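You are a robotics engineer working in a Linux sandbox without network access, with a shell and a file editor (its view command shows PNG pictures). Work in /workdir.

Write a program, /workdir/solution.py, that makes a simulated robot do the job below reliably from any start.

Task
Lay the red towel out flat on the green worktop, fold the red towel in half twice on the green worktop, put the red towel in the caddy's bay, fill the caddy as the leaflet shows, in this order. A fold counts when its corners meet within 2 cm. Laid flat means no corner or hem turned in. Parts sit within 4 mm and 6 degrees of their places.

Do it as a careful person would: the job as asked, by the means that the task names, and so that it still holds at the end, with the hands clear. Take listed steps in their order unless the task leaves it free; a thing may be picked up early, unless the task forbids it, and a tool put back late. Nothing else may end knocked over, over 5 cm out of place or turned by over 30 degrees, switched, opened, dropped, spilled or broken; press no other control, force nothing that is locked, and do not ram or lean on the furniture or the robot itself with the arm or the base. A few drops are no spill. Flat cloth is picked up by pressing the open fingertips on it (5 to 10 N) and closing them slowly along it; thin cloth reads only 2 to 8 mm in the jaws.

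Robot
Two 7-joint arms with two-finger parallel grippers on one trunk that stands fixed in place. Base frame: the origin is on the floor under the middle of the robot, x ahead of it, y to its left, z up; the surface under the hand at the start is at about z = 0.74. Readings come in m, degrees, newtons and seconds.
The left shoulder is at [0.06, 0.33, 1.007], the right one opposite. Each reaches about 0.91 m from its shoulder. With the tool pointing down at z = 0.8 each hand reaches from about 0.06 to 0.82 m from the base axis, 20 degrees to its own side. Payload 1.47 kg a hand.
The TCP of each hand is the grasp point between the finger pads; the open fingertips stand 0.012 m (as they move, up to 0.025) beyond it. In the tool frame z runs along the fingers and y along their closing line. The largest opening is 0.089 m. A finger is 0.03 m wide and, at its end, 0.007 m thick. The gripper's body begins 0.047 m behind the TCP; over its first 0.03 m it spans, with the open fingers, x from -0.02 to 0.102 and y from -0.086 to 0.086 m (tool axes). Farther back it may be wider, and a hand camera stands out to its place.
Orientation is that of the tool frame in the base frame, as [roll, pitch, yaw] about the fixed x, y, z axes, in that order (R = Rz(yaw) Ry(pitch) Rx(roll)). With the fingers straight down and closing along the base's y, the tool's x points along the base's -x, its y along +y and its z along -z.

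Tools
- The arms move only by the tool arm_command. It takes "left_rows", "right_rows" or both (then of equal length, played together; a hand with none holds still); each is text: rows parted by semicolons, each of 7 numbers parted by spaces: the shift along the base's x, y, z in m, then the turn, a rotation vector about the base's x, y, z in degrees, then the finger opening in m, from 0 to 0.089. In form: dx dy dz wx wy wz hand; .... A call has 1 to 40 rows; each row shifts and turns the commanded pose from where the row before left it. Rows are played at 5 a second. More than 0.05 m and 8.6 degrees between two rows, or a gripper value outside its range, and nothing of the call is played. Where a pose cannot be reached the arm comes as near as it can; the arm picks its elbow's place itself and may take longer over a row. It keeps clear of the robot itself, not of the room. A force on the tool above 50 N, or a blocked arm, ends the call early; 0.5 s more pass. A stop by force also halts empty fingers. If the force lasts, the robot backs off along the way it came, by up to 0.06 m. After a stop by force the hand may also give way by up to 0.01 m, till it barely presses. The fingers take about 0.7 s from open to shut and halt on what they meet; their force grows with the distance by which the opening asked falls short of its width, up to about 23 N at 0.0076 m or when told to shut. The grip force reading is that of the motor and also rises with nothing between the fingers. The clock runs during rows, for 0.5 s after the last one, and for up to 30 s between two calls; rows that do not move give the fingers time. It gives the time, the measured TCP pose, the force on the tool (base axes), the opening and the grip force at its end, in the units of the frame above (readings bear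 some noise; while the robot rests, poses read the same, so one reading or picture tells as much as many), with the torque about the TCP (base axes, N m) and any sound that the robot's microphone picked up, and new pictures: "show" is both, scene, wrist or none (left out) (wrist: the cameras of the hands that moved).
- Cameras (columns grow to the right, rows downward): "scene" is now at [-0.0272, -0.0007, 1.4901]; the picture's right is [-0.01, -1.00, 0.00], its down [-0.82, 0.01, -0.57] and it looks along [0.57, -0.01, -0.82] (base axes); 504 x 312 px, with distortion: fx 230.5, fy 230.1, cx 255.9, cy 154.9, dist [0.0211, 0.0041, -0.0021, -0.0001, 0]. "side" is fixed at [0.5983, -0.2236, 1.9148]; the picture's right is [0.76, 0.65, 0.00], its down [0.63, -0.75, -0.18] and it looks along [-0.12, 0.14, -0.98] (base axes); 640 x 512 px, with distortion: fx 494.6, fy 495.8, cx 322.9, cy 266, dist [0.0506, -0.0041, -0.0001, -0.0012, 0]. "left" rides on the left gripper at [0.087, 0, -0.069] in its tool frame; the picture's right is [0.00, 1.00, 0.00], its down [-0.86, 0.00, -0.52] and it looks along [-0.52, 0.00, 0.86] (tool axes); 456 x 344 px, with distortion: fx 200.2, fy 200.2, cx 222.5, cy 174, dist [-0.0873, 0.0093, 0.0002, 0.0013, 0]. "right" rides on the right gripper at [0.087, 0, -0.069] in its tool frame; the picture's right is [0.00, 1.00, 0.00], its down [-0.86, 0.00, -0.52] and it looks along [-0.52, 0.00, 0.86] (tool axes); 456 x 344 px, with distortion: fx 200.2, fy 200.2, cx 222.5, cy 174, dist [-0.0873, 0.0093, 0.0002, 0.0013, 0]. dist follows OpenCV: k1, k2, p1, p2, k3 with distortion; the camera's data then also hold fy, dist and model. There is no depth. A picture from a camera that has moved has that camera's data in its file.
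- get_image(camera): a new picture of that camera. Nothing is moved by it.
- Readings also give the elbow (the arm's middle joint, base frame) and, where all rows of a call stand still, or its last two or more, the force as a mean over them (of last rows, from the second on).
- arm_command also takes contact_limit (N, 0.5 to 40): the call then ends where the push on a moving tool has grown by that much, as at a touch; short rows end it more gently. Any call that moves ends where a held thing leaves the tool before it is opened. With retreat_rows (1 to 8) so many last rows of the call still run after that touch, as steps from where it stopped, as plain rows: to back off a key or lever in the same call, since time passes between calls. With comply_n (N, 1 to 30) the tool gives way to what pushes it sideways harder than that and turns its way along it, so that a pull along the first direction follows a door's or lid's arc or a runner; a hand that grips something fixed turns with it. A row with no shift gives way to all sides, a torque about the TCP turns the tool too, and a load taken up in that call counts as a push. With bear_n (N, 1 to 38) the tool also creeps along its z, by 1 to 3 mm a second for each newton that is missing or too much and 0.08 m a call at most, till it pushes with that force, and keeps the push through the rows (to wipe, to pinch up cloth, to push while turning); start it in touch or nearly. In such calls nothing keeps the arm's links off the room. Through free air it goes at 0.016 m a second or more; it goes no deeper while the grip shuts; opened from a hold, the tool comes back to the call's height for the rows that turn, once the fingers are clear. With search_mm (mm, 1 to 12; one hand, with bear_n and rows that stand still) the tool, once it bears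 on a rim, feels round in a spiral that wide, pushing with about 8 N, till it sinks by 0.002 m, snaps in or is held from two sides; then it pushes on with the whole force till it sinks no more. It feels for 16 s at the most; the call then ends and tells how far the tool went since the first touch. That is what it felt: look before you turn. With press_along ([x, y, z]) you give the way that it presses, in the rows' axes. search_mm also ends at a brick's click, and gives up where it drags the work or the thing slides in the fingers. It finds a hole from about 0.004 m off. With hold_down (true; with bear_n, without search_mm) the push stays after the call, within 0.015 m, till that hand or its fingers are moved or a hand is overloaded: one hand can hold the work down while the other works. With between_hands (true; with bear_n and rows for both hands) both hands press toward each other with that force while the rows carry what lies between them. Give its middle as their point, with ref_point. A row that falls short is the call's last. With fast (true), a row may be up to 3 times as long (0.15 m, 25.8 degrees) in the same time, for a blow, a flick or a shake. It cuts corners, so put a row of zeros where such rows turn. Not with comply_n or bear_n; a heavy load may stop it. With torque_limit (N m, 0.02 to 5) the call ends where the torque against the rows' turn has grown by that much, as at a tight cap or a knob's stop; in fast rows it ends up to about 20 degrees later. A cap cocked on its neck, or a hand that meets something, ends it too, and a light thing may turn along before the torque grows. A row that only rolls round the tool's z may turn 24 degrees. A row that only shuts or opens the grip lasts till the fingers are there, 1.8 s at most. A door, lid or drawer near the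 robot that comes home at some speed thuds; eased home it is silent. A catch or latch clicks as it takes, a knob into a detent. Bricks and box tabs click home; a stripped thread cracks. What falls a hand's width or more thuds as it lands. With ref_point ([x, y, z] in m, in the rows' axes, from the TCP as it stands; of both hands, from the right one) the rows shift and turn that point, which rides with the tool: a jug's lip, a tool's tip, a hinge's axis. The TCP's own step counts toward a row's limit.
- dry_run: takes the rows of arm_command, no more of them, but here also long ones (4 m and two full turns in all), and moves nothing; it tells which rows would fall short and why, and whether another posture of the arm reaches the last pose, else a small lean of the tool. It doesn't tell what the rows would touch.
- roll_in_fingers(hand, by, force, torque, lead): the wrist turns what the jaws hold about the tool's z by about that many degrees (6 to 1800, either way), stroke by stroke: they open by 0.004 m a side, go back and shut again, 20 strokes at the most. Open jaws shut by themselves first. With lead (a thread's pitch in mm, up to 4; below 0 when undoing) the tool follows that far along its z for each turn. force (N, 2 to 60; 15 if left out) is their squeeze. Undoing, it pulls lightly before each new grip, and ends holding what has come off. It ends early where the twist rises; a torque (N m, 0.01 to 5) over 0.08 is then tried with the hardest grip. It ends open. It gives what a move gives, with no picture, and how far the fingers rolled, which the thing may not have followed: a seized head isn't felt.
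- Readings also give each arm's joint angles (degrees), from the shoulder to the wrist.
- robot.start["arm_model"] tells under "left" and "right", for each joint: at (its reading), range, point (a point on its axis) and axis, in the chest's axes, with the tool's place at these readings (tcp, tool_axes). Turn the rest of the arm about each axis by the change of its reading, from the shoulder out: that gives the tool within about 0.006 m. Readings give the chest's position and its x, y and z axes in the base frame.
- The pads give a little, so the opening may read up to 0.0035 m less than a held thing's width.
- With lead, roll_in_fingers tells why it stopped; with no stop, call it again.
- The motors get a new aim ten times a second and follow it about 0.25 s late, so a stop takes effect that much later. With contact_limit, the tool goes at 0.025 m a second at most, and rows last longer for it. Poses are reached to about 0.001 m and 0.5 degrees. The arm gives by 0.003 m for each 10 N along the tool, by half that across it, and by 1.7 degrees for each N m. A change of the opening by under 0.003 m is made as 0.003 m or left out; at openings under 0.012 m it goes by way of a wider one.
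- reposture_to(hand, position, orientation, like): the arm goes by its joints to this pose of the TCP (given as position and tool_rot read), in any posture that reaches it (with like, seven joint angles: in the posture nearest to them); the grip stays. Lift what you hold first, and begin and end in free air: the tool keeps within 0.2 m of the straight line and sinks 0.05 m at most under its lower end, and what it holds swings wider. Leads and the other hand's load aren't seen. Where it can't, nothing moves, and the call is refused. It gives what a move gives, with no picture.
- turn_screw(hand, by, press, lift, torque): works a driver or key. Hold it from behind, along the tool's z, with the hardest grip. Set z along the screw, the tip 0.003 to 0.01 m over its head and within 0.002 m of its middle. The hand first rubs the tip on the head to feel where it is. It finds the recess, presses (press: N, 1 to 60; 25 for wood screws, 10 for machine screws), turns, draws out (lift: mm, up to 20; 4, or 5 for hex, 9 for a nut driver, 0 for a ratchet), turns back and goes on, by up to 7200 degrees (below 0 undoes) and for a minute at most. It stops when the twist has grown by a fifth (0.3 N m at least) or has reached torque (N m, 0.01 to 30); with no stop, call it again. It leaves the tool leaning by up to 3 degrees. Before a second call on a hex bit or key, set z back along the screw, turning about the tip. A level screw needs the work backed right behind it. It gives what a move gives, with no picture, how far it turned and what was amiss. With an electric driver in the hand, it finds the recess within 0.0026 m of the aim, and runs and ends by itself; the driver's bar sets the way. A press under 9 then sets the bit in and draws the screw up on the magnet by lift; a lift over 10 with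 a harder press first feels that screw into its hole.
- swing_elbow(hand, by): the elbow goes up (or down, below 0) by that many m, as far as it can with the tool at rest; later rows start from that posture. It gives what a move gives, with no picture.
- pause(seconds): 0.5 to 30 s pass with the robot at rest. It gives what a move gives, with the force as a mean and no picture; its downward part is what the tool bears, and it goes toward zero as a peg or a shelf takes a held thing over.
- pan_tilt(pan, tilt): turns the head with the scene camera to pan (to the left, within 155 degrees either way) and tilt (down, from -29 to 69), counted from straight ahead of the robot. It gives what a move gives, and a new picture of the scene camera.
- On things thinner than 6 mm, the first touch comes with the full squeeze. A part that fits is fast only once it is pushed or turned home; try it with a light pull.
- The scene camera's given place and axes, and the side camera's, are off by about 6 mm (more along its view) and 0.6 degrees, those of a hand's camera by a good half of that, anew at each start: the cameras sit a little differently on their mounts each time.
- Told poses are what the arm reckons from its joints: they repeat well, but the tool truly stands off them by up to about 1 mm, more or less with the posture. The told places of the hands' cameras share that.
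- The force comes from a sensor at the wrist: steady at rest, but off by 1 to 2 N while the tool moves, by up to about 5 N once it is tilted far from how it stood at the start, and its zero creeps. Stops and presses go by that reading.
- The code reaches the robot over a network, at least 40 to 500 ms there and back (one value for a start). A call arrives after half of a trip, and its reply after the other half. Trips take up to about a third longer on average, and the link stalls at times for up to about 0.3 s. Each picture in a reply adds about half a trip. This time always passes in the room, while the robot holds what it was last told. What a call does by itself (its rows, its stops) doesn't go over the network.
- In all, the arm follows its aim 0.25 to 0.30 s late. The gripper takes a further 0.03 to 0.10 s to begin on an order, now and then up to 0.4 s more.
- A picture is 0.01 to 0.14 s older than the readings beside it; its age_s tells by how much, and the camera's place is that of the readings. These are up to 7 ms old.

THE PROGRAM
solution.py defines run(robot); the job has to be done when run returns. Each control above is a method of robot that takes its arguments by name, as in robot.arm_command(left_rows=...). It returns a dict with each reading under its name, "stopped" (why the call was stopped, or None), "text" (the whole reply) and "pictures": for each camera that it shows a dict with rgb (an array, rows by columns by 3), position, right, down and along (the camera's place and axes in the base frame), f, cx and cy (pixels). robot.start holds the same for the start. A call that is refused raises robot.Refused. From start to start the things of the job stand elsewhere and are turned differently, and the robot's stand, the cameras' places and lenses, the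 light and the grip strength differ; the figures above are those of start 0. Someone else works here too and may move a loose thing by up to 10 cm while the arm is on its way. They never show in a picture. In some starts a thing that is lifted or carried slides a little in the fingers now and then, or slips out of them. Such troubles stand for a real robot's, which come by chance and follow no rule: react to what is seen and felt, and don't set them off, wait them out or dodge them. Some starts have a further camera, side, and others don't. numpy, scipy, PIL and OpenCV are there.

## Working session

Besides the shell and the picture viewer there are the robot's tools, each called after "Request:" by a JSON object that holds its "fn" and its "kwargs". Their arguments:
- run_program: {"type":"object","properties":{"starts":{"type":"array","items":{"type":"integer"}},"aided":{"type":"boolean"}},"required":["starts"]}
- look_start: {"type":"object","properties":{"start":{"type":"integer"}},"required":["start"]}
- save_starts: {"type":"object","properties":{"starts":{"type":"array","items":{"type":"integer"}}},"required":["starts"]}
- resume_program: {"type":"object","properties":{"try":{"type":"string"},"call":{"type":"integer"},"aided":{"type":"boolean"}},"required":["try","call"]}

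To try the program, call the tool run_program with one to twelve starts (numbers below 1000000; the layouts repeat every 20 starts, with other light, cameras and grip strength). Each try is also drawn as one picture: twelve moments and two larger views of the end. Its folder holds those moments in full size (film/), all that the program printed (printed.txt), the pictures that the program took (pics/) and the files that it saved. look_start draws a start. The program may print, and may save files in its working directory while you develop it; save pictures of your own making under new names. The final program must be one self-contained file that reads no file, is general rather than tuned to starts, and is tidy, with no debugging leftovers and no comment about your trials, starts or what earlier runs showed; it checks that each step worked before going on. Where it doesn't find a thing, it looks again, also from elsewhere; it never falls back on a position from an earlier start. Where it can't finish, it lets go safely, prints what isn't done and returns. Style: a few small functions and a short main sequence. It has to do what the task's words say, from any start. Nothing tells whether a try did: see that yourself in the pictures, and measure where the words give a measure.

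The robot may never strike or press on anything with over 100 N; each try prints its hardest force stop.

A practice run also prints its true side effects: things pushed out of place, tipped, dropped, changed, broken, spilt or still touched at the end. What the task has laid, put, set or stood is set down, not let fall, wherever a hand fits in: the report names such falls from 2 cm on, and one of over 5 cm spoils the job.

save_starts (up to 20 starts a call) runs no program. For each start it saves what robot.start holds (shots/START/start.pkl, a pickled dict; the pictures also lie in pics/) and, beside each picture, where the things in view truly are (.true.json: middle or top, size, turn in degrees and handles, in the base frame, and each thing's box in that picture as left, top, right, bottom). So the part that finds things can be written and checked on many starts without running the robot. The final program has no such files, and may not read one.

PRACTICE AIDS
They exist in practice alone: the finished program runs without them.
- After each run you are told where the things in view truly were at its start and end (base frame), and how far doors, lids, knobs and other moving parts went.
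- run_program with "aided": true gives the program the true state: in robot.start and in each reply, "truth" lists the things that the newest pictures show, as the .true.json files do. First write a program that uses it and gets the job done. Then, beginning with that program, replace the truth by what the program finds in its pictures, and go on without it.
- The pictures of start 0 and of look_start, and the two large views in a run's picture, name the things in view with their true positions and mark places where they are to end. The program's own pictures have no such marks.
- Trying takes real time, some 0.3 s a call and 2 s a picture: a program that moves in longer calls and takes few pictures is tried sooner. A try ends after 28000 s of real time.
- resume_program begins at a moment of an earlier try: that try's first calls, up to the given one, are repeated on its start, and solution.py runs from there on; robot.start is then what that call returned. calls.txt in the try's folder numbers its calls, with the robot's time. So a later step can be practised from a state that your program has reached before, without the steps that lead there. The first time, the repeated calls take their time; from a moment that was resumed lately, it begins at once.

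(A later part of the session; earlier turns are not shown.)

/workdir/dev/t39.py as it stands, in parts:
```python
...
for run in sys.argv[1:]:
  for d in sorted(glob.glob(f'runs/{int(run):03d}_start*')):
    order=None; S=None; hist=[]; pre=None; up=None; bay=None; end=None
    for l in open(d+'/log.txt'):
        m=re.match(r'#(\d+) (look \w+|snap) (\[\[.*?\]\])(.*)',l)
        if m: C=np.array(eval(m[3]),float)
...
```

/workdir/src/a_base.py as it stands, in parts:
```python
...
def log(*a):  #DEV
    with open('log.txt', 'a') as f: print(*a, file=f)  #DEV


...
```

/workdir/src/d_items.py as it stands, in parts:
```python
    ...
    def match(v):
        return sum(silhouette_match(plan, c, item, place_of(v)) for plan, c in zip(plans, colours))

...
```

Request:
{"fn": "run_program", "kwargs": {"starts": [161,162,163,164,165,166,167,168,169,170,171,172], "aided": true}}

```text
start 161: the program ran to its end; ended at 262 s after 110 calls; force stops 0; side effects: cd towel is still touched; picture: runs/064_start161/film.png
truly, at the start (base frame, m): red towel middle [0.628, 0.328, 0.759], its own corners [[0.579, 0.387, 0.741], [0.555, 0.257, 0.746], [0.681, 0.203, 0.741], [0.742, 0.36, 0.741]], 29% lying open; green worktop top [0.66, -0.05, 0.74], turned 90.0 degrees; caddy's bay top [0.537, -0.289, 0.746], turned -91.0 degrees; barbecue caddy middle [0.537, -0.323, 0.757], turned -91.0 degrees; ketchup bottle middle [0.461, -0.665, 0.818], turned 3.0 degrees; mustard bottle middle [0.408, -0.532, 0.818], turned -59.0 degrees; salt pot middle [0.644, -0.568, 0.781], turned 0.0 degrees; pepper pot middle [0.558, -0.551, 0.781], turned 126.0 degrees; leaflet middle [0.824, -0.398, 0.873], turned -88.0 degrees
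truly, at the end (base frame, m): red towel middle [0.474, 0.087, 0.814], its own corners [[0.527, 0.267, 0.743], [0.523, 0.266, 0.741], [0.472, -0.087, 0.819], [0.479, -0.078, 0.824]], 26% lying open; green worktop top [0.66, -0.05, 0.74], turned 90.0 degrees; caddy's bay top [0.537, -0.289, 0.746], turned -91.0 degrees; barbecue caddy middle [0.537, -0.323, 0.757], turned -91.0 degrees; ketchup bottle middle [0.461, -0.665, 0.818], turned 3.0 degrees; mustard bottle middle [0.408, -0.532, 0.818], turned -59.0 degrees; salt pot middle [0.644, -0.568, 0.781], turned 0.0 degrees; pepper pot middle [0.558, -0.551, 0.781], turned 126.0 degrees

start 162: the program ran to its end; ended at 242 s after 112 calls; force stops 0; side effects: none; picture: runs/064_start162/film.png
truly, at the start (base frame, m): red towel middle [0.57, 0.378, 0.758], its own corners [[0.543, 0.437, 0.741], [0.489, 0.319, 0.745], [0.586, 0.237, 0.741], [0.718, 0.402, 0.741]], 32% lying open; green worktop top [0.61, 0.0, 0.74], turned 90.0 degrees; caddy's bay top [0.507, -0.226, 0.746], turned -87.0 degrees; barbecue caddy middle [0.509, -0.26, 0.757], turned -87.0 degrees; ketchup bottle middle [0.487, -0.582, 0.818], turned -137.0 degrees; mustard bottle middle [0.615, -0.574, 0.818], turned 15.0 degrees; salt pot middle [0.402, -0.536, 0.781], turned 69.0 degrees; pepper pot middle [0.527, -0.498, 0.781], turned -164.0 degrees
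truly, at the end (base frame, m): red towel middle [0.51, -0.224, 0.753], its own corners [[0.624, -0.24, 0.747], [0.61, -0.248, 0.747], [0.635, -0.245, 0.748], [0.636, -0.235, 0.747]], 25% lying open; green worktop top [0.61, 0.0, 0.74], turned 90.0 degrees; caddy's bay top [0.507, -0.226, 0.746], turned -87.0 degrees; barbecue caddy middle [0.509, -0.26, 0.757], turned -87.0 degrees; ketchup bottle middle [0.487, -0.582, 0.818], turned -137.0 degrees; mustard bottle middle [0.615, -0.574, 0.818], turned 15.0 degrees; salt pot middle [0.402, -0.536, 0.781], turned 69.0 degrees; pepper pot middle [0.527, -0.498, 0.781], turned -164.0 degrees; leaflet middle [0.773, -0.336, 0.873], turned -91.0 degrees

start 163: the program ran to its end; ended at 238 s after 109 calls; force stops 0; side effects: none; picture: runs/064_start163/film.png
truly, at the start (base frame, m): red towel middle [0.557, 0.456, 0.757], its own corners [[0.528, 0.535, 0.741], [0.451, 0.417, 0.741], [0.555, 0.313, 0.741], [0.725, 0.423, 0.741]], 34% lying open; green worktop top [0.56, 0.0, 0.74], turned 90.0 degrees; caddy's bay top [0.465, -0.241, 0.746], turned -87.0 degrees; barbecue caddy middle [0.466, -0.275, 0.757], turned -87.0 degrees; ketchup bottle middle [0.433, -0.594, 0.818], turned 78.0 degrees; mustard bottle middle [0.336, -0.513, 0.818], turned -176.0 degrees; salt pot middle [0.457, -0.489, 0.781], turned -4.0 degrees; pepper pot middle [0.558, -0.584, 0.781], turned 102.0 degrees
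truly, at the end (base frame, m): red towel middle [0.412, 0.118, 0.753], its own corners [[0.453, 0.157, 0.743], [0.45, 0.158, 0.741], [0.541, 0.182, 0.741], [0.395, 0.166, 0.752]], 20% lying open; green worktop top [0.56, 0.0, 0.74], turned 90.0 degrees; caddy's bay top [0.465, -0.241, 0.746], turned -87.0 degrees; barbecue caddy middle [0.466, -0.275, 0.757], turned -87.0 degrees; ketchup bottle middle [0.433, -0.594, 0.818], turned 78.0 degrees; mustard bottle middle [0.336, -0.513, 0.818], turned -176.0 degrees; salt pot middle [0.457, -0.489, 0.781], turned -4.0 degrees; pepper pot middle [0.558, -0.584, 0.781], turned 102.0 degrees

start 164: the program ran to its end; ended at 168 s after 74 calls; force stops 0; side effects: cd towel is still touched; picture: runs/064_start164/film.png
truly, at the start (base frame, m): red towel middle [0.388, 0.388, 0.757], its own corners [[0.362, 0.458, 0.741], [0.262, 0.346, 0.741], [0.398, 0.252, 0.741], [0.566, 0.396, 0.741]], 37% lying open; green worktop top [0.46, 0.0, 0.74], turned 90.0 degrees; caddy's bay top [0.352, -0.199, 0.746], turned -82.0 degrees; barbecue caddy middle [0.357, -0.233, 0.757], turned -82.0 degrees; ketchup bottle middle [0.324, -0.621, 0.818], turned 20.0 degrees; mustard bottle middle [0.445, -0.475, 0.818], turned 52.0 degrees; salt pot middle [0.445, -0.581, 0.781], turned 120.0 degrees; pepper pot middle [0.325, -0.516, 0.781], turned -9.0 degrees
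truly, at the end (base frame, m): red towel middle [0.457, 0.222, 0.743], its own corners [[0.588, 0.442, 0.741], [0.318, 0.432, 0.741], [0.327, 0.004, 0.741], [0.588, 0.006, 0.741]], 90% lying open; green worktop top [0.46, 0.0, 0.74], turned 90.0 degrees; caddy's bay top [0.352, -0.199, 0.746], turned -82.0 degrees; barbecue caddy middle [0.357, -0.233, 0.757], turned -82.0 degrees; ketchup bottle middle [0.324, -0.621, 0.818], turned 20.0 degrees; mustard bottle middle [0.445, -0.475, 0.818], turned 52.0 degrees; salt pot middle [0.445, -0.581, 0.781], turned 120.0 degrees; pepper pot middle [0.325, -0.516, 0.781], turned -9.0 degrees; leaflet middle [0.634, -0.34, 0.873], turned -90.0 degrees

start 165: the program ran to its end; ended at 371 s after 149 calls; force stops 0; side effects: none; picture: runs/064_start165/film.png
truly, at the start (base frame, m): red towel middle [0.605, 0.319, 0.757], its own corners [[0.588, 0.396, 0.741], [0.486, 0.282, 0.742], [0.6, 0.181, 0.741], [0.759, 0.324, 0.741]], 33% lying open; green worktop top [0.61, -0.05, 0.74], turned 90.0 degrees; caddy's bay top [0.512, -0.293, 0.746], turned -91.0 degrees; barbecue caddy middle [0.511, -0.327, 0.757], turned -91.0 degrees; ketchup bottle middle [0.63, -0.543, 0.818], turned -96.0 degrees; mustard bottle middle [0.473, -0.614, 0.818], turned 59.0 degrees; salt pot middle [0.566, -0.631, 0.781], turned 80.0 degrees; pepper pot middle [0.539, -0.516, 0.781], turned 92.0 degrees; leaflet middle [0.784, -0.39, 0.873], turned -90.0 degrees
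truly, at the end (base frame, m): red towel middle [0.524, -0.276, 0.753], its own corners [[0.643, -0.289, 0.747], [0.605, -0.255, 0.758], [0.64, -0.302, 0.747], [0.642, -0.291, 0.747]], 24% lying open; green worktop top [0.61, -0.05, 0.74], turned 90.0 degrees; caddy's bay top [0.512, -0.293, 0.746], turned -91.0 degrees; barbecue caddy middle [0.511, -0.327, 0.757], turned -91.0 degrees; ketchup bottle middle [0.63, -0.543, 0.818], turned -96.0 degrees; mustard bottle middle [0.473, -0.614, 0.818], turned 59.0 degrees; salt pot middle [0.566, -0.631, 0.781], turned 80.0 degrees; pepper pot middle [0.539, -0.516, 0.781], turned 92.0 degrees; leaflet middle [0.784, -0.39, 0.873], turned -90.0 degrees

start 166: the program ran to its end; ended at 329 s after 143 calls; force stops 0; side effects: none; picture: runs/064_start166/film.png
truly, at the start (base frame, m): red towel middle [0.546, 0.381, 0.757], its own corners [[0.506, 0.434, 0.741], [0.43, 0.304, 0.741], [0.553, 0.225, 0.741], [0.695, 0.439, 0.741]], 35% lying open; green worktop top [0.56, -0.05, 0.74], turned 90.0 degrees; caddy's bay top [0.463, -0.212, 0.746], turned -89.0 degrees; barbecue caddy middle [0.463, -0.246, 0.757], turned -89.0 degrees; ketchup bottle middle [0.455, -0.509, 0.818], turned 122.0 degrees; mustard bottle middle [0.392, -0.653, 0.818], turned -141.0 degrees; salt pot middle [0.474, -0.661, 0.781], turned -30.0 degrees; pepper pot middle [0.573, -0.514, 0.781], turned 95.0 degrees
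truly, at the end (base frame, m): red towel middle [0.465, -0.206, 0.75], its own corners [[0.575, -0.254, 0.751], [0.583, -0.244, 0.75], [0.584, -0.245, 0.748], [0.581, -0.247, 0.747]], 26% lying open; green worktop top [0.56, -0.05, 0.74], turned 90.0 degrees; caddy's bay top [0.463, -0.212, 0.746], turned -89.0 degrees; barbecue caddy middle [0.463, -0.246, 0.757], turned -89.0 degrees; ketchup bottle middle [0.455, -0.509, 0.818], turned 122.0 degrees; mustard bottle middle [0.392, -0.653, 0.818], turned -141.0 degrees; salt pot middle [0.474, -0.661, 0.781], turned -30.0 degrees; pepper pot middle [0.573, -0.514, 0.781], turned 95.0 degrees; leaflet middle [0.734, -0.39, 0.873], turned -90.0 degrees

start 167: the program ran to its end; ended at 243 s after 117 calls; force stops 0; side effects: none; picture: runs/064_start167/film.png
truly, at the start (base frame, m): red towel middle [0.484, 0.404, 0.76], its own corners [[0.426, 0.471, 0.741], [0.392, 0.335, 0.752], [0.519, 0.284, 0.741], [0.594, 0.481, 0.741]], 29% lying open; green worktop top [0.46, 0.05, 0.74], turned 90.0 degrees; caddy's bay top [0.34, -0.209, 0.746], turned -91.0 degrees; barbecue caddy middle [0.339, -0.243, 0.757], turned -91.0 degrees; ketchup bottle middle [0.371, -0.458, 0.818], turned 166.0 degrees; mustard bottle middle [0.236, -0.434, 0.818], turned 91.0 degrees; salt pot middle [0.444, -0.472, 0.781], turned 55.0 degrees; pepper pot middle [0.329, -0.525, 0.781], turned 179.0 degrees; leaflet middle [0.608, -0.286, 0.873], turned -89.0 degrees
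truly, at the end (base frame, m): red towel middle [0.347, -0.207, 0.751], its own corners [[0.459, -0.253, 0.748], [0.459, -0.24, 0.747], [0.453, -0.24, 0.75], [0.456, -0.238, 0.751]], 25% lying open; green worktop top [0.46, 0.05, 0.74], turned 90.0 degrees; caddy's bay top [0.34, -0.209, 0.746], turned -91.0 degrees; barbecue caddy middle [0.339, -0.243, 0.757], turned -91.0 degrees; ketchup bottle middle [0.371, -0.458, 0.818], turned 166.0 degrees; mustard bottle middle [0.236, -0.434, 0.818], turned 91.0 degrees; salt pot middle [0.444, -0.472, 0.781], turned 55.0 degrees; pepper pot middle [0.329, -0.525, 0.781], turned 179.0 degrees; leaflet middle [0.608, -0.286, 0.873], turned -89.0 degrees

start 168: the program ran to its end; ended at 327 s after 151 calls; force stops 0; side effects: none; picture: runs/064_start168/film.png
truly, at the start (base frame, m): red towel middle [0.552, 0.278, 0.759], its own corners [[0.498, 0.333, 0.741], [0.463, 0.2, 0.741], [0.59, 0.159, 0.741], [0.71, 0.315, 0.741]], 30% lying open; green worktop top [0.61, -0.1, 0.74], turned 90.0 degrees; caddy's bay top [0.525, -0.335, 0.746], turned -180.0 degrees; barbecue caddy middle [0.491, -0.335, 0.757], turned -180.0 degrees; ketchup bottle middle [0.471, -0.525, 0.818], turned -9.0 degrees; mustard bottle middle [0.595, -0.568, 0.818], turned 14.0 degrees; salt pot middle [0.637, -0.655, 0.781], turned 160.0 degrees; pepper pot middle [0.428, -0.629, 0.781], turned 45.0 degrees
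truly, at the end (base frame, m): red towel middle [0.513, -0.336, 0.753], its own corners [[0.481, -0.436, 0.747], [0.487, -0.444, 0.753], [0.488, -0.443, 0.749], [0.488, -0.436, 0.748]], 23% lying open; green worktop top [0.61, -0.1, 0.74], turned 90.0 degrees; caddy's bay top [0.525, -0.335, 0.746], turned -180.0 degrees; barbecue caddy middle [0.491, -0.335, 0.757], turned -180.0 degrees; ketchup bottle middle [0.471, -0.525, 0.818], turned -9.0 degrees; mustard bottle middle [0.595, -0.568, 0.818], turned 14.0 degrees; salt pot middle [0.637, -0.655, 0.781], turned 160.0 degrees; pepper pot middle [0.428, -0.629, 0.781], turned 45.0 degrees; leaflet middle [0.783, -0.49, 0.873], turned -90.0 degrees

start 169: the program ran to its end; ended at 263 s after 120 calls; force stops 0; side effects: none; picture: runs/064_start169/film.png
truly, at the start (base frame, m): red towel middle [0.417, 0.257, 0.759], its own corners [[0.351, 0.308, 0.741], [0.337, 0.15, 0.741], [0.509, 0.174, 0.741], [0.535, 0.375, 0.741]], 32% lying open; green worktop top [0.46, -0.1, 0.74], turned 90.0 degrees; caddy's bay top [0.345, -0.265, 0.746], turned -87.0 degrees; barbecue caddy middle [0.347, -0.299, 0.757], turned -87.0 degrees; ketchup bottle middle [0.308, -0.537, 0.818], turned 100.0 degrees; mustard bottle middle [0.375, -0.609, 0.818], turned 76.0 degrees; salt pot middle [0.482, -0.538, 0.781], turned 148.0 degrees; pepper pot middle [0.326, -0.692, 0.781], turned 61.0 degrees; leaflet middle [0.634, -0.44, 0.873], turned -90.0 degrees
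truly, at the end (base frame, m): red towel middle [0.346, -0.266, 0.75], its own corners [[0.455, -0.305, 0.749], [0.465, -0.297, 0.749], [0.467, -0.298, 0.747], [0.462, -0.293, 0.747]], 26% lying open; green worktop top [0.46, -0.1, 0.74], turned 90.0 degrees; caddy's bay top [0.345, -0.265, 0.746], turned -87.0 degrees; barbecue caddy middle [0.347, -0.299, 0.757], turned -87.0 degrees; ketchup bottle middle [0.308, -0.537, 0.818], turned 100.0 degrees; mustard bottle middle [0.375, -0.609, 0.818], turned 76.0 degrees; salt pot middle [0.482, -0.538, 0.781], turned 148.0 degrees; pepper pot middle [0.326, -0.692, 0.781], turned 61.0 degrees; leaflet middle [0.634, -0.44, 0.873], turned -90.0 degrees

start 170: the program ran to its end; ended at 343 s after 153 calls; force stops 0; side effects: none; picture: runs/064_start170/film.png
truly, at the start (base frame, m): red towel middle [0.553, 0.316, 0.758], its own corners [[0.49, 0.349, 0.741], [0.478, 0.201, 0.742], [0.646, 0.228, 0.741], [0.682, 0.421, 0.741]], 33% lying open; green worktop top [0.61, -0.1, 0.74], turned 90.0 degrees; caddy's bay top [0.501, -0.291, 0.746], turned -94.0 degrees; barbecue caddy middle [0.498, -0.325, 0.757], turned -94.0 degrees; ketchup bottle middle [0.406, -0.661, 0.818], turned 102.0 degrees; mustard bottle middle [0.494, -0.584, 0.818], turned -156.0 degrees; salt pot middle [0.634, -0.575, 0.781], turned -107.0 degrees; pepper pot middle [0.655, -0.66, 0.781], turned -117.0 degrees
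truly, at the end (base frame, m): red towel middle [0.502, -0.301, 0.753], its own corners [[0.605, -0.342, 0.751], [0.607, -0.339, 0.751], [0.607, -0.333, 0.747], [0.601, -0.323, 0.747]], 24% lying open; green worktop top [0.61, -0.1, 0.74], turned 90.0 degrees; caddy's bay top [0.501, -0.291, 0.746], turned -94.0 degrees; barbecue caddy middle [0.498, -0.325, 0.757], turned -94.0 degrees; ketchup bottle middle [0.406, -0.661, 0.818], turned 102.0 degrees; mustard bottle middle [0.494, -0.584, 0.818], turned -156.0 degrees; salt pot middle [0.634, -0.575, 0.781], turned -107.0 degrees; pepper pot middle [0.655, -0.66, 0.781], turned -117.0 degrees; leaflet middle [0.768, -0.32, 0.873], turned -92.0 degrees

start 171: the program ran to its end; ended at 270 s after 113 calls; force stops 0; side effects: none; picture: runs/064_start171/film.png
truly, at the start (base frame, m): red towel middle [0.485, 0.474, 0.756], its own corners [[0.452, 0.539, 0.741], [0.383, 0.419, 0.745], [0.487, 0.331, 0.741], [0.667, 0.466, 0.741]], 36% lying open; green worktop top [0.51, 0.0, 0.74], turned 90.0 degrees; caddy's bay top [0.401, -0.184, 0.746], turned -95.0 degrees; barbecue caddy middle [0.398, -0.218, 0.757], turned -95.0 degrees; ketchup bottle middle [0.387, -0.423, 0.818], turned -17.0 degrees; mustard bottle middle [0.404, -0.585, 0.818], turned -141.0 degrees; salt pot middle [0.503, -0.452, 0.781], turned -97.0 degrees; pepper pot middle [0.494, -0.591, 0.781], turned -114.0 degrees
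truly, at the end (base frame, m): red towel middle [0.409, -0.174, 0.752], its own corners [[0.531, -0.199, 0.748], [0.52, -0.194, 0.747], [0.526, -0.218, 0.747], [0.529, -0.201, 0.749]], 25% lying open; green worktop top [0.51, 0.0, 0.74], turned 90.0 degrees; caddy's bay top [0.401, -0.184, 0.746], turned -95.0 degrees; barbecue caddy middle [0.398, -0.218, 0.757], turned -95.0 degrees; ketchup bottle middle [0.387, -0.423, 0.818], turned -17.0 degrees; mustard bottle middle [0.404, -0.585, 0.818], turned -141.0 degrees; salt pot middle [0.503, -0.452, 0.781], turned -97.0 degrees; pepper pot middle [0.494, -0.591, 0.781], turned -114.0 degrees; leaflet middle [0.684, -0.34, 0.873], turned -90.0 degrees

start 172: the program ran to its end; ended at 306 s after 122 calls; force stops 0; side effects: none; picture: runs/064_start172/film.png
truly, at the start (base frame, m): red towel middle [0.523, 0.395, 0.756], its own corners [[0.462, 0.449, 0.741], [0.446, 0.302, 0.741], [0.613, 0.292, 0.741], [0.666, 0.489, 0.741]], 34% lying open; green worktop top [0.56, 0.05, 0.74], turned 90.0 degrees; caddy's bay top [0.456, -0.18, 0.746], turned -93.0 degrees; barbecue caddy middle [0.454, -0.214, 0.757], turned -93.0 degrees; ketchup bottle middle [0.444, -0.554, 0.818], turned -80.0 degrees; mustard bottle middle [0.433, -0.45, 0.818], turned 172.0 degrees; salt pot middle [0.536, -0.424, 0.781], turned -120.0 degrees; pepper pot middle [0.327, -0.501, 0.781], turned -82.0 degrees; leaflet middle [0.73, -0.274, 0.873], turned -90.0 degrees
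truly, at the end (base frame, m): red towel middle [0.462, -0.161, 0.754], its own corners [[0.572, -0.162, 0.75], [0.572, -0.16, 0.751], [0.574, -0.166, 0.748], [0.573, -0.168, 0.747]], 22% lying open; green worktop top [0.56, 0.05, 0.74], turned 90.0 degrees; caddy's bay top [0.456, -0.18, 0.746], turned -93.0 degrees; barbecue caddy middle [0.454, -0.214, 0.757], turned -93.0 degrees; ketchup bottle middle [0.444, -0.554, 0.818], turned -80.0 degrees; mustard bottle middle [0.433, -0.45, 0.818], turned 172.0 degrees; salt pot middle [0.536, -0.424, 0.781], turned -120.0 degrees; pepper pot middle [0.327, -0.501, 0.781], turned -82.0 degrees; leaflet middle [0.73, -0.274, 0.873], turned -90.0 degrees
```

```bash
cd /workdir; python3 dev/t28.py 64 | cut -c1-230
```

```text
161 f9.3 scrape#46 f4.5 sk-0.0 tugs5 shear2,2 p29,29 F1 -5,-1|2,-4 SLIP#109 p24,128 #98 FAILED the strip's end was not caught fai367 | END MAX 367 
162 f4.7 sk4.4 tugs3 shear3,3 p23,23 F1 -1,-3|-4,-4 p23,27 
   #78 corner 501,167,90 -2,-3|6,0 #81 [51,58]>-7,7 rel21 
   #91 stack 158,229 -2,-2|6,-7 halves -8,14 MAX 21 p66 shu20 LB0.02 rai33 han35 in 30 ope29 bay 6130 0 #112 stowed MAX 29 | END MAX 29 
163 f4.1 sk14.7 sk10.4 sk3.6 tugs2 shear4,4 p25,58 ope515 p32 F1 -3,2|8,0 p25,29 
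   #95 corner 458,128,90 -3,1|16,-4 #98 [51,58]>-5,-2 rel77 
   #108 stack 239,161 -3,1|146,16 halves 16,16 MAX 147 #108 FAILED the towel's corners do not meet fai147 | END MAX 147 
164 f5.0 sk16.7 sk11.1 sk4.9 tugs2 shear5,3 p80,29 ope513 p108 ope512 p108 ope510 #72 FAILED the fold line could not be pinched fai510 | END MAX 510 
165 f40.5 scrape#46 f3.9 sk4.8 tugs6 shear6,6 p27,27 F1 -4,-2|-5,-3 p24,24 
   #116 corner 504,93,90 -4,-2|3,1 #119 [51,58]>-3,-3 rel8 
   #129 stack 154,224 -4,-2|5,-6 halves 0,-3 MAX 9 p111 shu13 LB0.09 rai14 han13 in 14 ope60 bay 5893 0 #149 stowed MAX 60 | END MAX 60 
166 f65.5 scrape#41 f3.2 sk0.1 tugs5 shear4,0 p24,24 F1 3,1|2,2 p24,24 
   #109 corner 443,178,90 -5,7|2,2 #112 [51,58]>-3,-6 rel21 
   #122 stack 154,223 -7,9|3,2 halves 0,4 MAX 13 p117 shu8 LB0.11 rai9 han10 in 11 ope14 bay 6423 0 #143 stowed MAX 13 | END MAX 13 
167 f5.4 sk1.0 tugs3 shear-5,1 p25,25 F1 -5,1|-6,-2 p25,25 
   #83 corner 419,174,90 -4,1|3,0 #86 [51,58]>-10,-3 rel15 
   #96 stack 155,225 -4,1|5,-4 halves -8,0 MAX 13 p99 shu16 LB0.02 rai21 han21 in 18 ope16 bay 6021 0 #117 stowed MAX 16 | END MAX 16 
168 f4.1 sk-7.8 sk-4.4 sk-1.7 sk-0.9 tugs3 shear0,0 p24,24 F1 2,-1|6,0 p24,32 
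   #117 corner 502,95,89 -5,7|6,0 #120 [51,58]>-2,-4 rel17 
   #130 stack 152,223 -8,13|6,0 halves -3,6 MAX 17 p81 shu5 LB0.05 rai5 han8 in 8 ope14 bay 5657 0 #151 stowed MAX 12 | END MAX 12 
169 f4.2 sk-8.4 sk-3.2 sk-0.3 tugs2 shear1,0 p23,23 F1 5,0|5,1 p23,32 
   #86 corner 415,126,89 -3,8|4,0 #89 [51,58]>-3,-6 rel19 
   #99 stack 155,224 -8,12|5,0 halves 2,7 MAX 15 p112 shu12 LB0.1 rai12 han14 in 14 ope15 bay 6277 0 #120 stowed MAX 14 | END MAX 14 
170 f65.2 scrape#43 f3.7 sk0.4 tugs6 shear0,-2 p22,37 F1 3,1|4,-3 p22,33 
   #120 corner 503,98,88 -6,9|4,-3 #123 [51,58]>0,-5 rel16 
   #133 stack 153,224 -7,8|4,-3 halves -4,6 MAX 16 p92 shu2 LB0.07 rai3 han4 in 4 ope12 bay 5670 0 #153 stowed MAX 20 | END MAX 20 
171 f5.6 sk20.6 sk11.0 sk5.4 tugs2 shear4,5 p24,24 F1 -5,-3|-5,-4 p24,24 
   #78 corner 415,216,91 -5,-2|3,-1 #81 [51,58]>-4,-5 rel26 
   #91 stack 156,225 -6,-2|9,-14 halves 4,-8 MAX 18 p104 shu5 LB0.08 rai6 han5 in 5 ope24 bay 6304 0 #113 stowed MAX 25 | END MAX 25 
172 f4.0 sk-7.0 sk-3.6 sk0.3 tugs2 shear2,-2 p24,29 F1 3,2|4,0 p24,32 
   #88 corner 453,211,88 -6,10|3,-1 #91 [51,58]>-7,-1 rel8 
   #101 stack 155,224 -3,3|3,0 halves 5,0 MAX 8 p77 shu6 LB0.03 rai14 han16 in 14 ope10 bay 5649 0 #122 stowed MAX 9 | END MAX 9 
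```

```bash
cd /workdir; cat dev/mm.py; sed -n '/doubled/,$p' runs/064_start161/log.txt | cut -c1-260
```

```text
# mm.py run start cols calls : hand pictures (pNNN) and scene snaps (hNNN) in one sheet
import sys,os,pickle,cv2,numpy as np
ims=[]; cols=int(sys.argv[1])
for spec in sys.argv[2:]:
    run,ss,cs=spec.split(':')
    for s in ss.split(','):
      for c in cs.split(','):
        d=f'runs/{int(run):03d}_start{s}/'; c=int(c)
        if os.path.exists(d+f'p{c:03d}.pkl'): im=pickle.load(open(d+f'p{c:03d}.pkl','rb'))['pic']['rgb'][30:300,60:400,::-1].copy()
        elif os.path.exists(d+f'h{c:03d}.png'): im=cv2.resize(cv2.imread(d+f'h{c:03d}.png')[50:265,120:390],(340,270),interpolation=cv2.INTER_CUBIC)
        else: im=np.zeros((270,340,3),np.uint8)
        cv2.putText(im,f'{s}:{c}',(3,14),0,0.5,(0,255,255),1); ims.append(im)
while len(ims)%cols: ims.append(ims[0]*0)
cv2.imwrite('view/a.png',np.vstack([np.hstack(ims[i:i+cols]) for i in range(0,len(ims),cols)]))
#98 snap [[541, 366, 743], [536, 365, 741], [537, -74, 741], [535, -70, 743]] doubled
#99 t=242.9 (1.7) R [ 0.448 -0.054  0.84 ] [-90   0   0] F[0.2, 0.0, -0.3] w0.0029 j[ 27  12   9 126  -3  43 128] 
#100 t=245.6 (2.7) L [0.448 0.064 0.862] [ 90   0 -45] F[0.7, -1.0, 0.8] w0.0695 j[ 59   7 -39 137  74  48  53] 
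#101 t=247.2 (1.6) L [ 0.446 -0.     0.797] [ 90   0 -45] F[0.3, -1.1, 0.3] w0.0695 j[ 61  22 -33 130  92  48  45] 
#102 t=249.1 (1.9) L [0.448 0.001 0.798] [ 90   0 -45] F[0.5, -1.1, 0.2] w0.0024 j[ 61  22 -33 131  92  48  45] 
#103 t=250.2 (1.1) R [ 0.447 -0.054  0.84 ] [-90   0   0] F[0.2, -0.3, -0.3] w0.0249 j[ 27  12   9 126  -3  43 128] 
#104 t=251.4 (1.2) R [ 0.447 -0.103  0.87 ] [-90   0   0] F[-0.2, 0.0, 0.0] w0.0249 j[ 23   4   7 130   0  47 120] 
#105 t=253.3 (1.9) L [0.477 0.    0.935] [ 90   0 -45] F[-0.1, -1.4, 0.1] w0.0024 j[ 62   6 -37 126  66  48  70] 
#106 t=256.1 (2.8) R [ 0.462 -0.152  0.927] [-90   0  70] F[0.2, 1.5, -0.8] w0.0889 j[  6   7 -12 136  74  78  38] 
#107 t=258.0 (1.9) R [ 0.461 -0.047  0.887] [-90   0  70] F[0.4, 1.3, -0.4] w0.0889 j[ 14  13  -3 135  89  68  34] 
#108 t=260.2 (2.2) R [ 0.477 -0.047  0.889] [-90   0  70] F[-0.3, 1.3, -0.7] w0.0141 j[ 14  15  -3 132  88  68  36] 
#109 t=261.6 (1.4) R [ 0.477 -0.07   0.878] [-90   0  70] F[0.5, 1.5, -0.7] w0.0128 j[ 12  16  -5 132  86  70  34] stopped in row 3 (right hand): the held thing left the tool; the commanded pose is now the measured one
pinched [0.0024, 0.0128]
FAILED the strip's end was not caught
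#110 snap [[527, 267, 743], [523, 266, 741], [473, -88, 819], [479, -78, 824]] failed
```

```bash
cd /workdir; sed -n '/^aim/,$p' runs/064_start164/log.txt | cut -c1-260; echo; sed -n '/^aim/,$p' runs/064_start163/log.txt | cut -c1-220 | grep -v "t=" 
```

```text
aim [[454.8, 420.4], [454.6, 18.9]]
#52 t=127.2 (2.1) L [0.455 0.42  0.771] [90  0  0] F[0.2, -0.1, 0.2] w0.0517 j[-10  10  -3 143   1  27  76] R [0.455 0.018 0.771] [-90   0   0] F[0.3, 0.6, 0.3] w0.0524 j[ 10  32  33 114 -26  41 149] 
#53 t=136.8 (9.6) L [0.455 0.421 0.767] [90  0  0] F[-1.7, -1.3, 8.5] w0.008 j[-10  11  -3 143   1  26  76] R [0.455 0.02  0.766] [-90   1   0] F[-1.1, 0.8, 6.1] w0.0029 j[ 11  33  32 114 -27  40 150] 
pinched [0.008, 0.0029]
#54 look left [[590, 444, 741], [332, 440, 741], [327, 2, 741], [588, 6, 741]] 0.9
#55 look right [[590, 444, 741], [332, 440, 741], [327, 2, 741], [588, 6, 741]] 0.9
#56 t=140.5 (3.7) L [0.454 0.421 0.764] [90  0  0] F[-0.3, -0.1, 2.0] w0.0521 j[-10  11  -3 143   1  26  76] 
#57 snap [[592, 442, 741], [316, 433, 741], [327, 3, 741], [588, 6, 741]] opened
#58 look left [[592, 442, 741], [316, 433, 741], [327, 3, 741], [588, 6, 741]] 0.91
#59 t=142.7 (2.2) L [0.453 0.421 0.824] [90  0  0] F[0.1, -0.1, -0.2] w0.0521 j[-10   1  -3 142   0  36  77] 
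#60 t=143.9 (1.2) L [0.453 0.421 0.771] [90  0  0] F[0.1, -0.1, 0.3] w0.0521 j[-10  10  -3 143   2  27  76] 
#61 t=148.6 (4.7) L [0.454 0.421 0.767] [90  0  0] F[-0.7, -0.4, 7.9] w0.0108 j[-10  11  -3 143   2  27  76] 
pinched [0.0108]
#62 look left [[587, 443, 741], [338, 441, 741], [327, 4, 741], [588, 6, 741]] 0.89
#63 t=152.8 (4.2) L [0.452 0.421 0.764] [90  0  0] F[-0.5, 0.5, 2.0] w0.0521 j[-10  11  -3 143   1  26  76] 
#64 snap [[588, 443, 741], [315, 431, 741], [327, 3, 741], [588, 6, 741]] opened
#65 look left [[588, 443, 741], [315, 431, 741], [327, 3, 741], [588, 6, 741]] 0.91
#66 t=154.9 (2.1) L [0.452 0.422 0.825] [90  0  0] F[0.1, 0.1, 0.1] w0.0521 j[ -9   1  -4 142   0  37  77] 
#67 t=156.1 (1.2) L [0.458 0.42  0.769] [90  0  0] F[0.1, -0.1, -0.5] w0.0521 j[ -9  11  -4 142   1  28  76] 
#68 t=160.9 (4.8) L [0.459 0.421 0.767] [90  0  0] F[-0.6, -0.8, 6.1] w0.0108 j[ -9  11  -3 142   2  27  76] 
pinched [0.0108]
#69 look left [[584, 444, 741], [337, 441, 741], [327, 4, 741], [588, 6, 741]] 0.89
#70 t=165.1 (4.2) L [0.459 0.421 0.764] [90  0  0] F[-1.2, 0.5, 4.2] w0.0524 j[ -9  12  -4 142   2  26  76] 
#71 snap [[588, 442, 741], [318, 432, 741], [327, 4, 741], [588, 6, 741]] opened
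#72 look left [[588, 442, 741], [318, 432, 741], [327, 4, 741], [588, 6, 741]] 0.9
#73 t=167.2 (2.1) L [0.457 0.421 0.823] [90  0  0] F[0.2, -0.1, -0.1] w0.0521 j[ -8   2  -4 141   0  37  77] 
FAILED the fold line could not be pinched
#74 snap [[588, 442, 741], [318, 432, 741], [327, 4, 741], [588, 6, 741]] failed

aim [[491.9, 380.4], [490.1, -25.9]]
pinched [0.0025, 0.0058]
#64 look left [[623, 396, 742], [362, 393, 741], [363, -45, 741], [621, -40, 741]] 0.9
#65 look right [[623, 396, 742], [362, 393, 741], [363, -45, 741], [621, -40, 741]] 0.9
#67 snap [[622, 397, 742], [362, 393, 741], [348, -39, 741], [636, -35, 741]] opened
#68 look right [[622, 397, 742], [362, 393, 741], [348, -39, 741], [636, -35, 741]] 0.94
pinched [0.0032]
#72 look right [[623, 393, 742], [362, 392, 741], [365, -46, 741], [612, -43, 741]] 0.89
#77 snap [[445, 390, 743], [442, 392, 741], [436, -45, 741], [428, -45, 743]] doubled
pinched [0.0025, 0.0029]
#91 look right [[426, 294, 743], [423, 295, 741], [390, -68, 830], [396, -21, 827]] 0.35
#95 look left [[454, 128, 743], [451, 129, 741], [463, -155, 942], [447, -151, 897]] 0.35
corner [457.898 128.492] 89.56874797442048 [-168.699 -240.367]
#98 look right [[455, 127, 743], [452, 129, 741], [461, 85, 790], [440, 92, 747]] 0.26
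landing [51. 58.] [-4.78  -2.128]
#101 snap [[455, 127, 743], [452, 129, 741], [457, 142, 804], [451, 94, 744]] released
#106 look right [[453, 157, 743], [450, 158, 741], [541, 182, 741], [395, 166, 752]] 0.2
caddy match 0.8350877
#108 look right [[453, 157, 743], [450, 158, 741], [541, 182, 741], [395, 166, 752]] 0.2
stack [239.33  160.864]
FAILED the towel's corners do not meet
#109 snap [[453, 157, 743], [450, 158, 741], [541, 182, 741], [395, 166, 752]] failed
```

```bash
cd /workdir; python3 dev/mm.py 4 64:164:54,58,62,69 64:163:64,72,91,98 64:163:101,106 64:161:98,110
```

```text
(no output)
```

View /workdir/view/a.png

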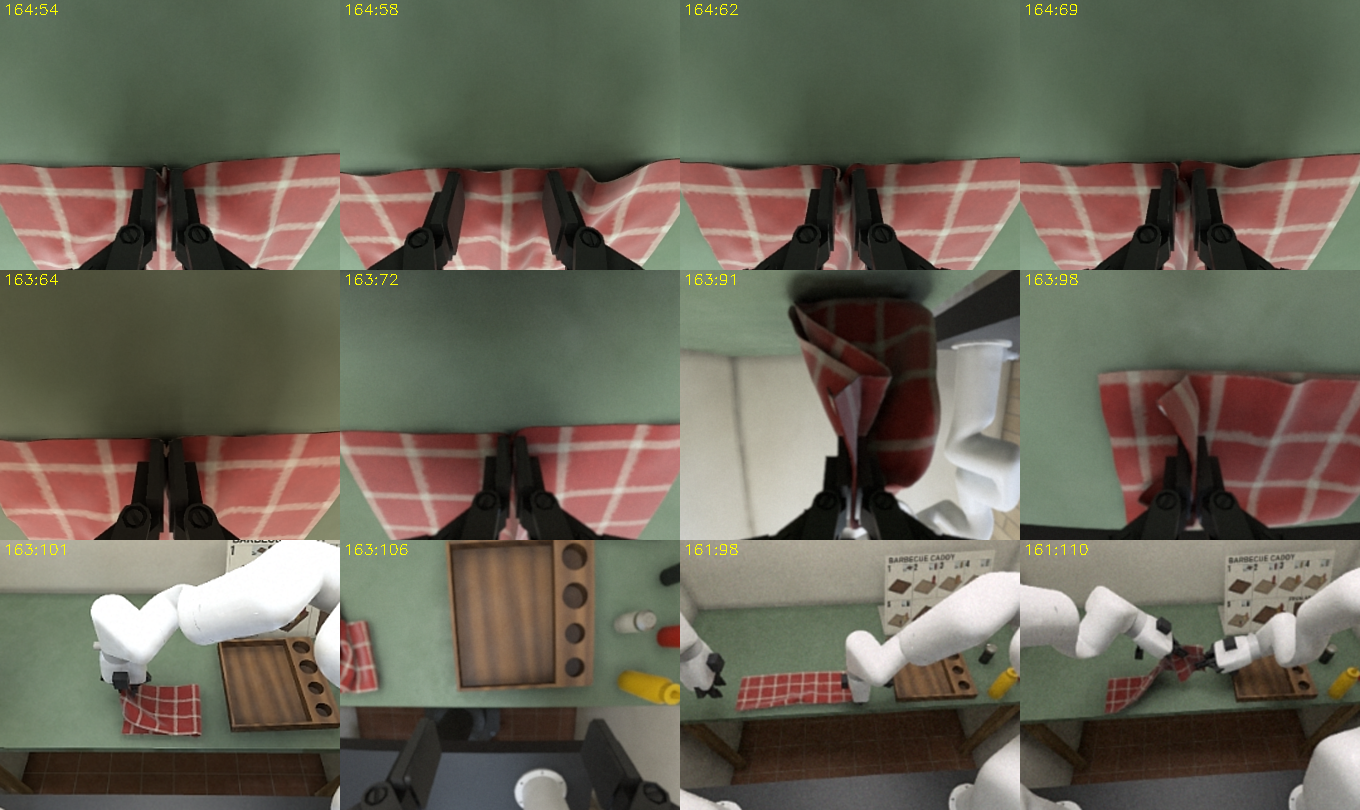

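```bash
cd /workdir; cat > dev/t40.py <<'P'
# t40.py runs : aim error of the first pinch against its thickness
import sys,re,glob,numpy as np
rows=[]
for run in sys.argv[1:]:
  for d in sorted(glob.glob(f'runs/{int(run):03d}_start*')):
    st=0; ps=[]; poses=[]
    for l in open(d+'/log.txt'):
        m=re.match(r'#(\d+) (look \w+|snap) (\[\[.*?\]\])(.*)',l)
        if m: C=np.array(eval(m[3]),float)
        if l.startswith('aim') and not st:
            st=1; aim=np.array(eval(l[4:])); left=np.argsort(-C[:,1]); L=sorted(left[:2],key=lambda i:C[i,0]); R=sorted(left[2:],key=lambda i:C[i,0]); C0=C.copy()
            mid=np.array([C[L].mean(0),C[R].mean(0)])[:,:2]; u=mid[0]-mid[1]; u/=np.linalg.norm(u); n=np.array([u[1],-u[0]])
            err=(aim-mid)@n; ins=(aim-mid)@u*[-1,1]; W=[np.linalg.norm(C[L[0]]-C[L[1]]),np.linalg.norm(C[R[0]]-C[R[1]])]
        elif st==1 and re.match(r'#\d+ t=',l):
            p=re.findall(r'[LR] \[(.*?)\] \[(.*?)\]',l)
            if len(p)==2 and not ps: poses.append(p)
        elif st==1 and l.startswith('pinched'): ps.append(eval(l[8:]))
        elif st==1 and m and len(ps)==1 and 'look' in l and 'C1' not in dir(): C1=C.copy()
        if st==1 and (m and 'doubled' in m[4] or l.startswith('FAILED')):
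            st=2
            for k,E in enumerate((L,R)):
                sh=(C1[E]-C0[E])[:,:2]@n
                rows.append((err[k],f"{d[5:].replace('_start',' '):8} {'LR'[k]} err {err[k]:5.1f} ins {ins[k]:4.1f} W {W[k]:.0f} lean {poses[-1][k][1]:12} p {ps[0][k]*1e4:3.0f} hems {sh[0]:3.0f} {sh[1]:3.0f} F1 {(C[E[0]]-C[E[1]])[0]:4.0f}",ps[0][k],abs((C[E[0]]-C[E[1]])[0])))
            del C1
rows.sort()
for r in rows:
    if r[2]>0.0042 or r[3]>12: print(r[1])
e=np.array([r[0] for r in rows]); p=np.array([r[2] for r in rows])
print(len(e),'mean',e.mean().round(1),'sd',e.std().round(1))
for a in range(-8,8,2):
    k=(e>=a)&(e<a+2); print(a,k.sum(),(p[k]>0.0042).sum())
P
python3 dev/t40.py 53 54 55 56 64
```

```text
053 111  R err  -3.0 ins 15.1 W 293 lean -96   0   0  p  72 hems  20 -15 F1   -4
055 137  L err  -2.6 ins 15.1 W 284 lean 87  0  0     p  67 hems  16  -9 F1  -10
064 164  R err  -2.3 ins 15.4 W 294 lean -90   1   0  p  29 hems  17 -16 F1 -261
053 103  L err  -1.8 ins 12.4 W 287 lean 87  1  0     p  31 hems  16 -18 F1   17
055 132  R err  -0.9 ins 13.8 W 296 lean -92   0   0  p  28 hems  29 -23 F1  -15
054 117  L err  -0.1 ins 15.1 W 293 lean 94  0  0     p  27 hems  16 -13 F1  -13
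064 163  R err   0.1 ins 14.1 W 296 lean -91   0   0  p  58 hems  21 -17 F1    8
064 164  L err   0.2 ins 18.1 W 293 lean 90  0  0     p  80 hems  24 -11 F1 -270
054 116  L err   0.9 ins 10.0 W 291 lean 89  0  0     p  24 hems  28 -19 F1  -35
054 121  R err   2.0 ins 12.5 W 289 lean -89   0   0  p  76 hems  13 -16 F1   33
120 mean -0.6 sd 2.3
-8 0 0
-6 4 0
-4 19 2
-2 52 0
0 37 2
2 5 1
4 1 0
6 0 0
```

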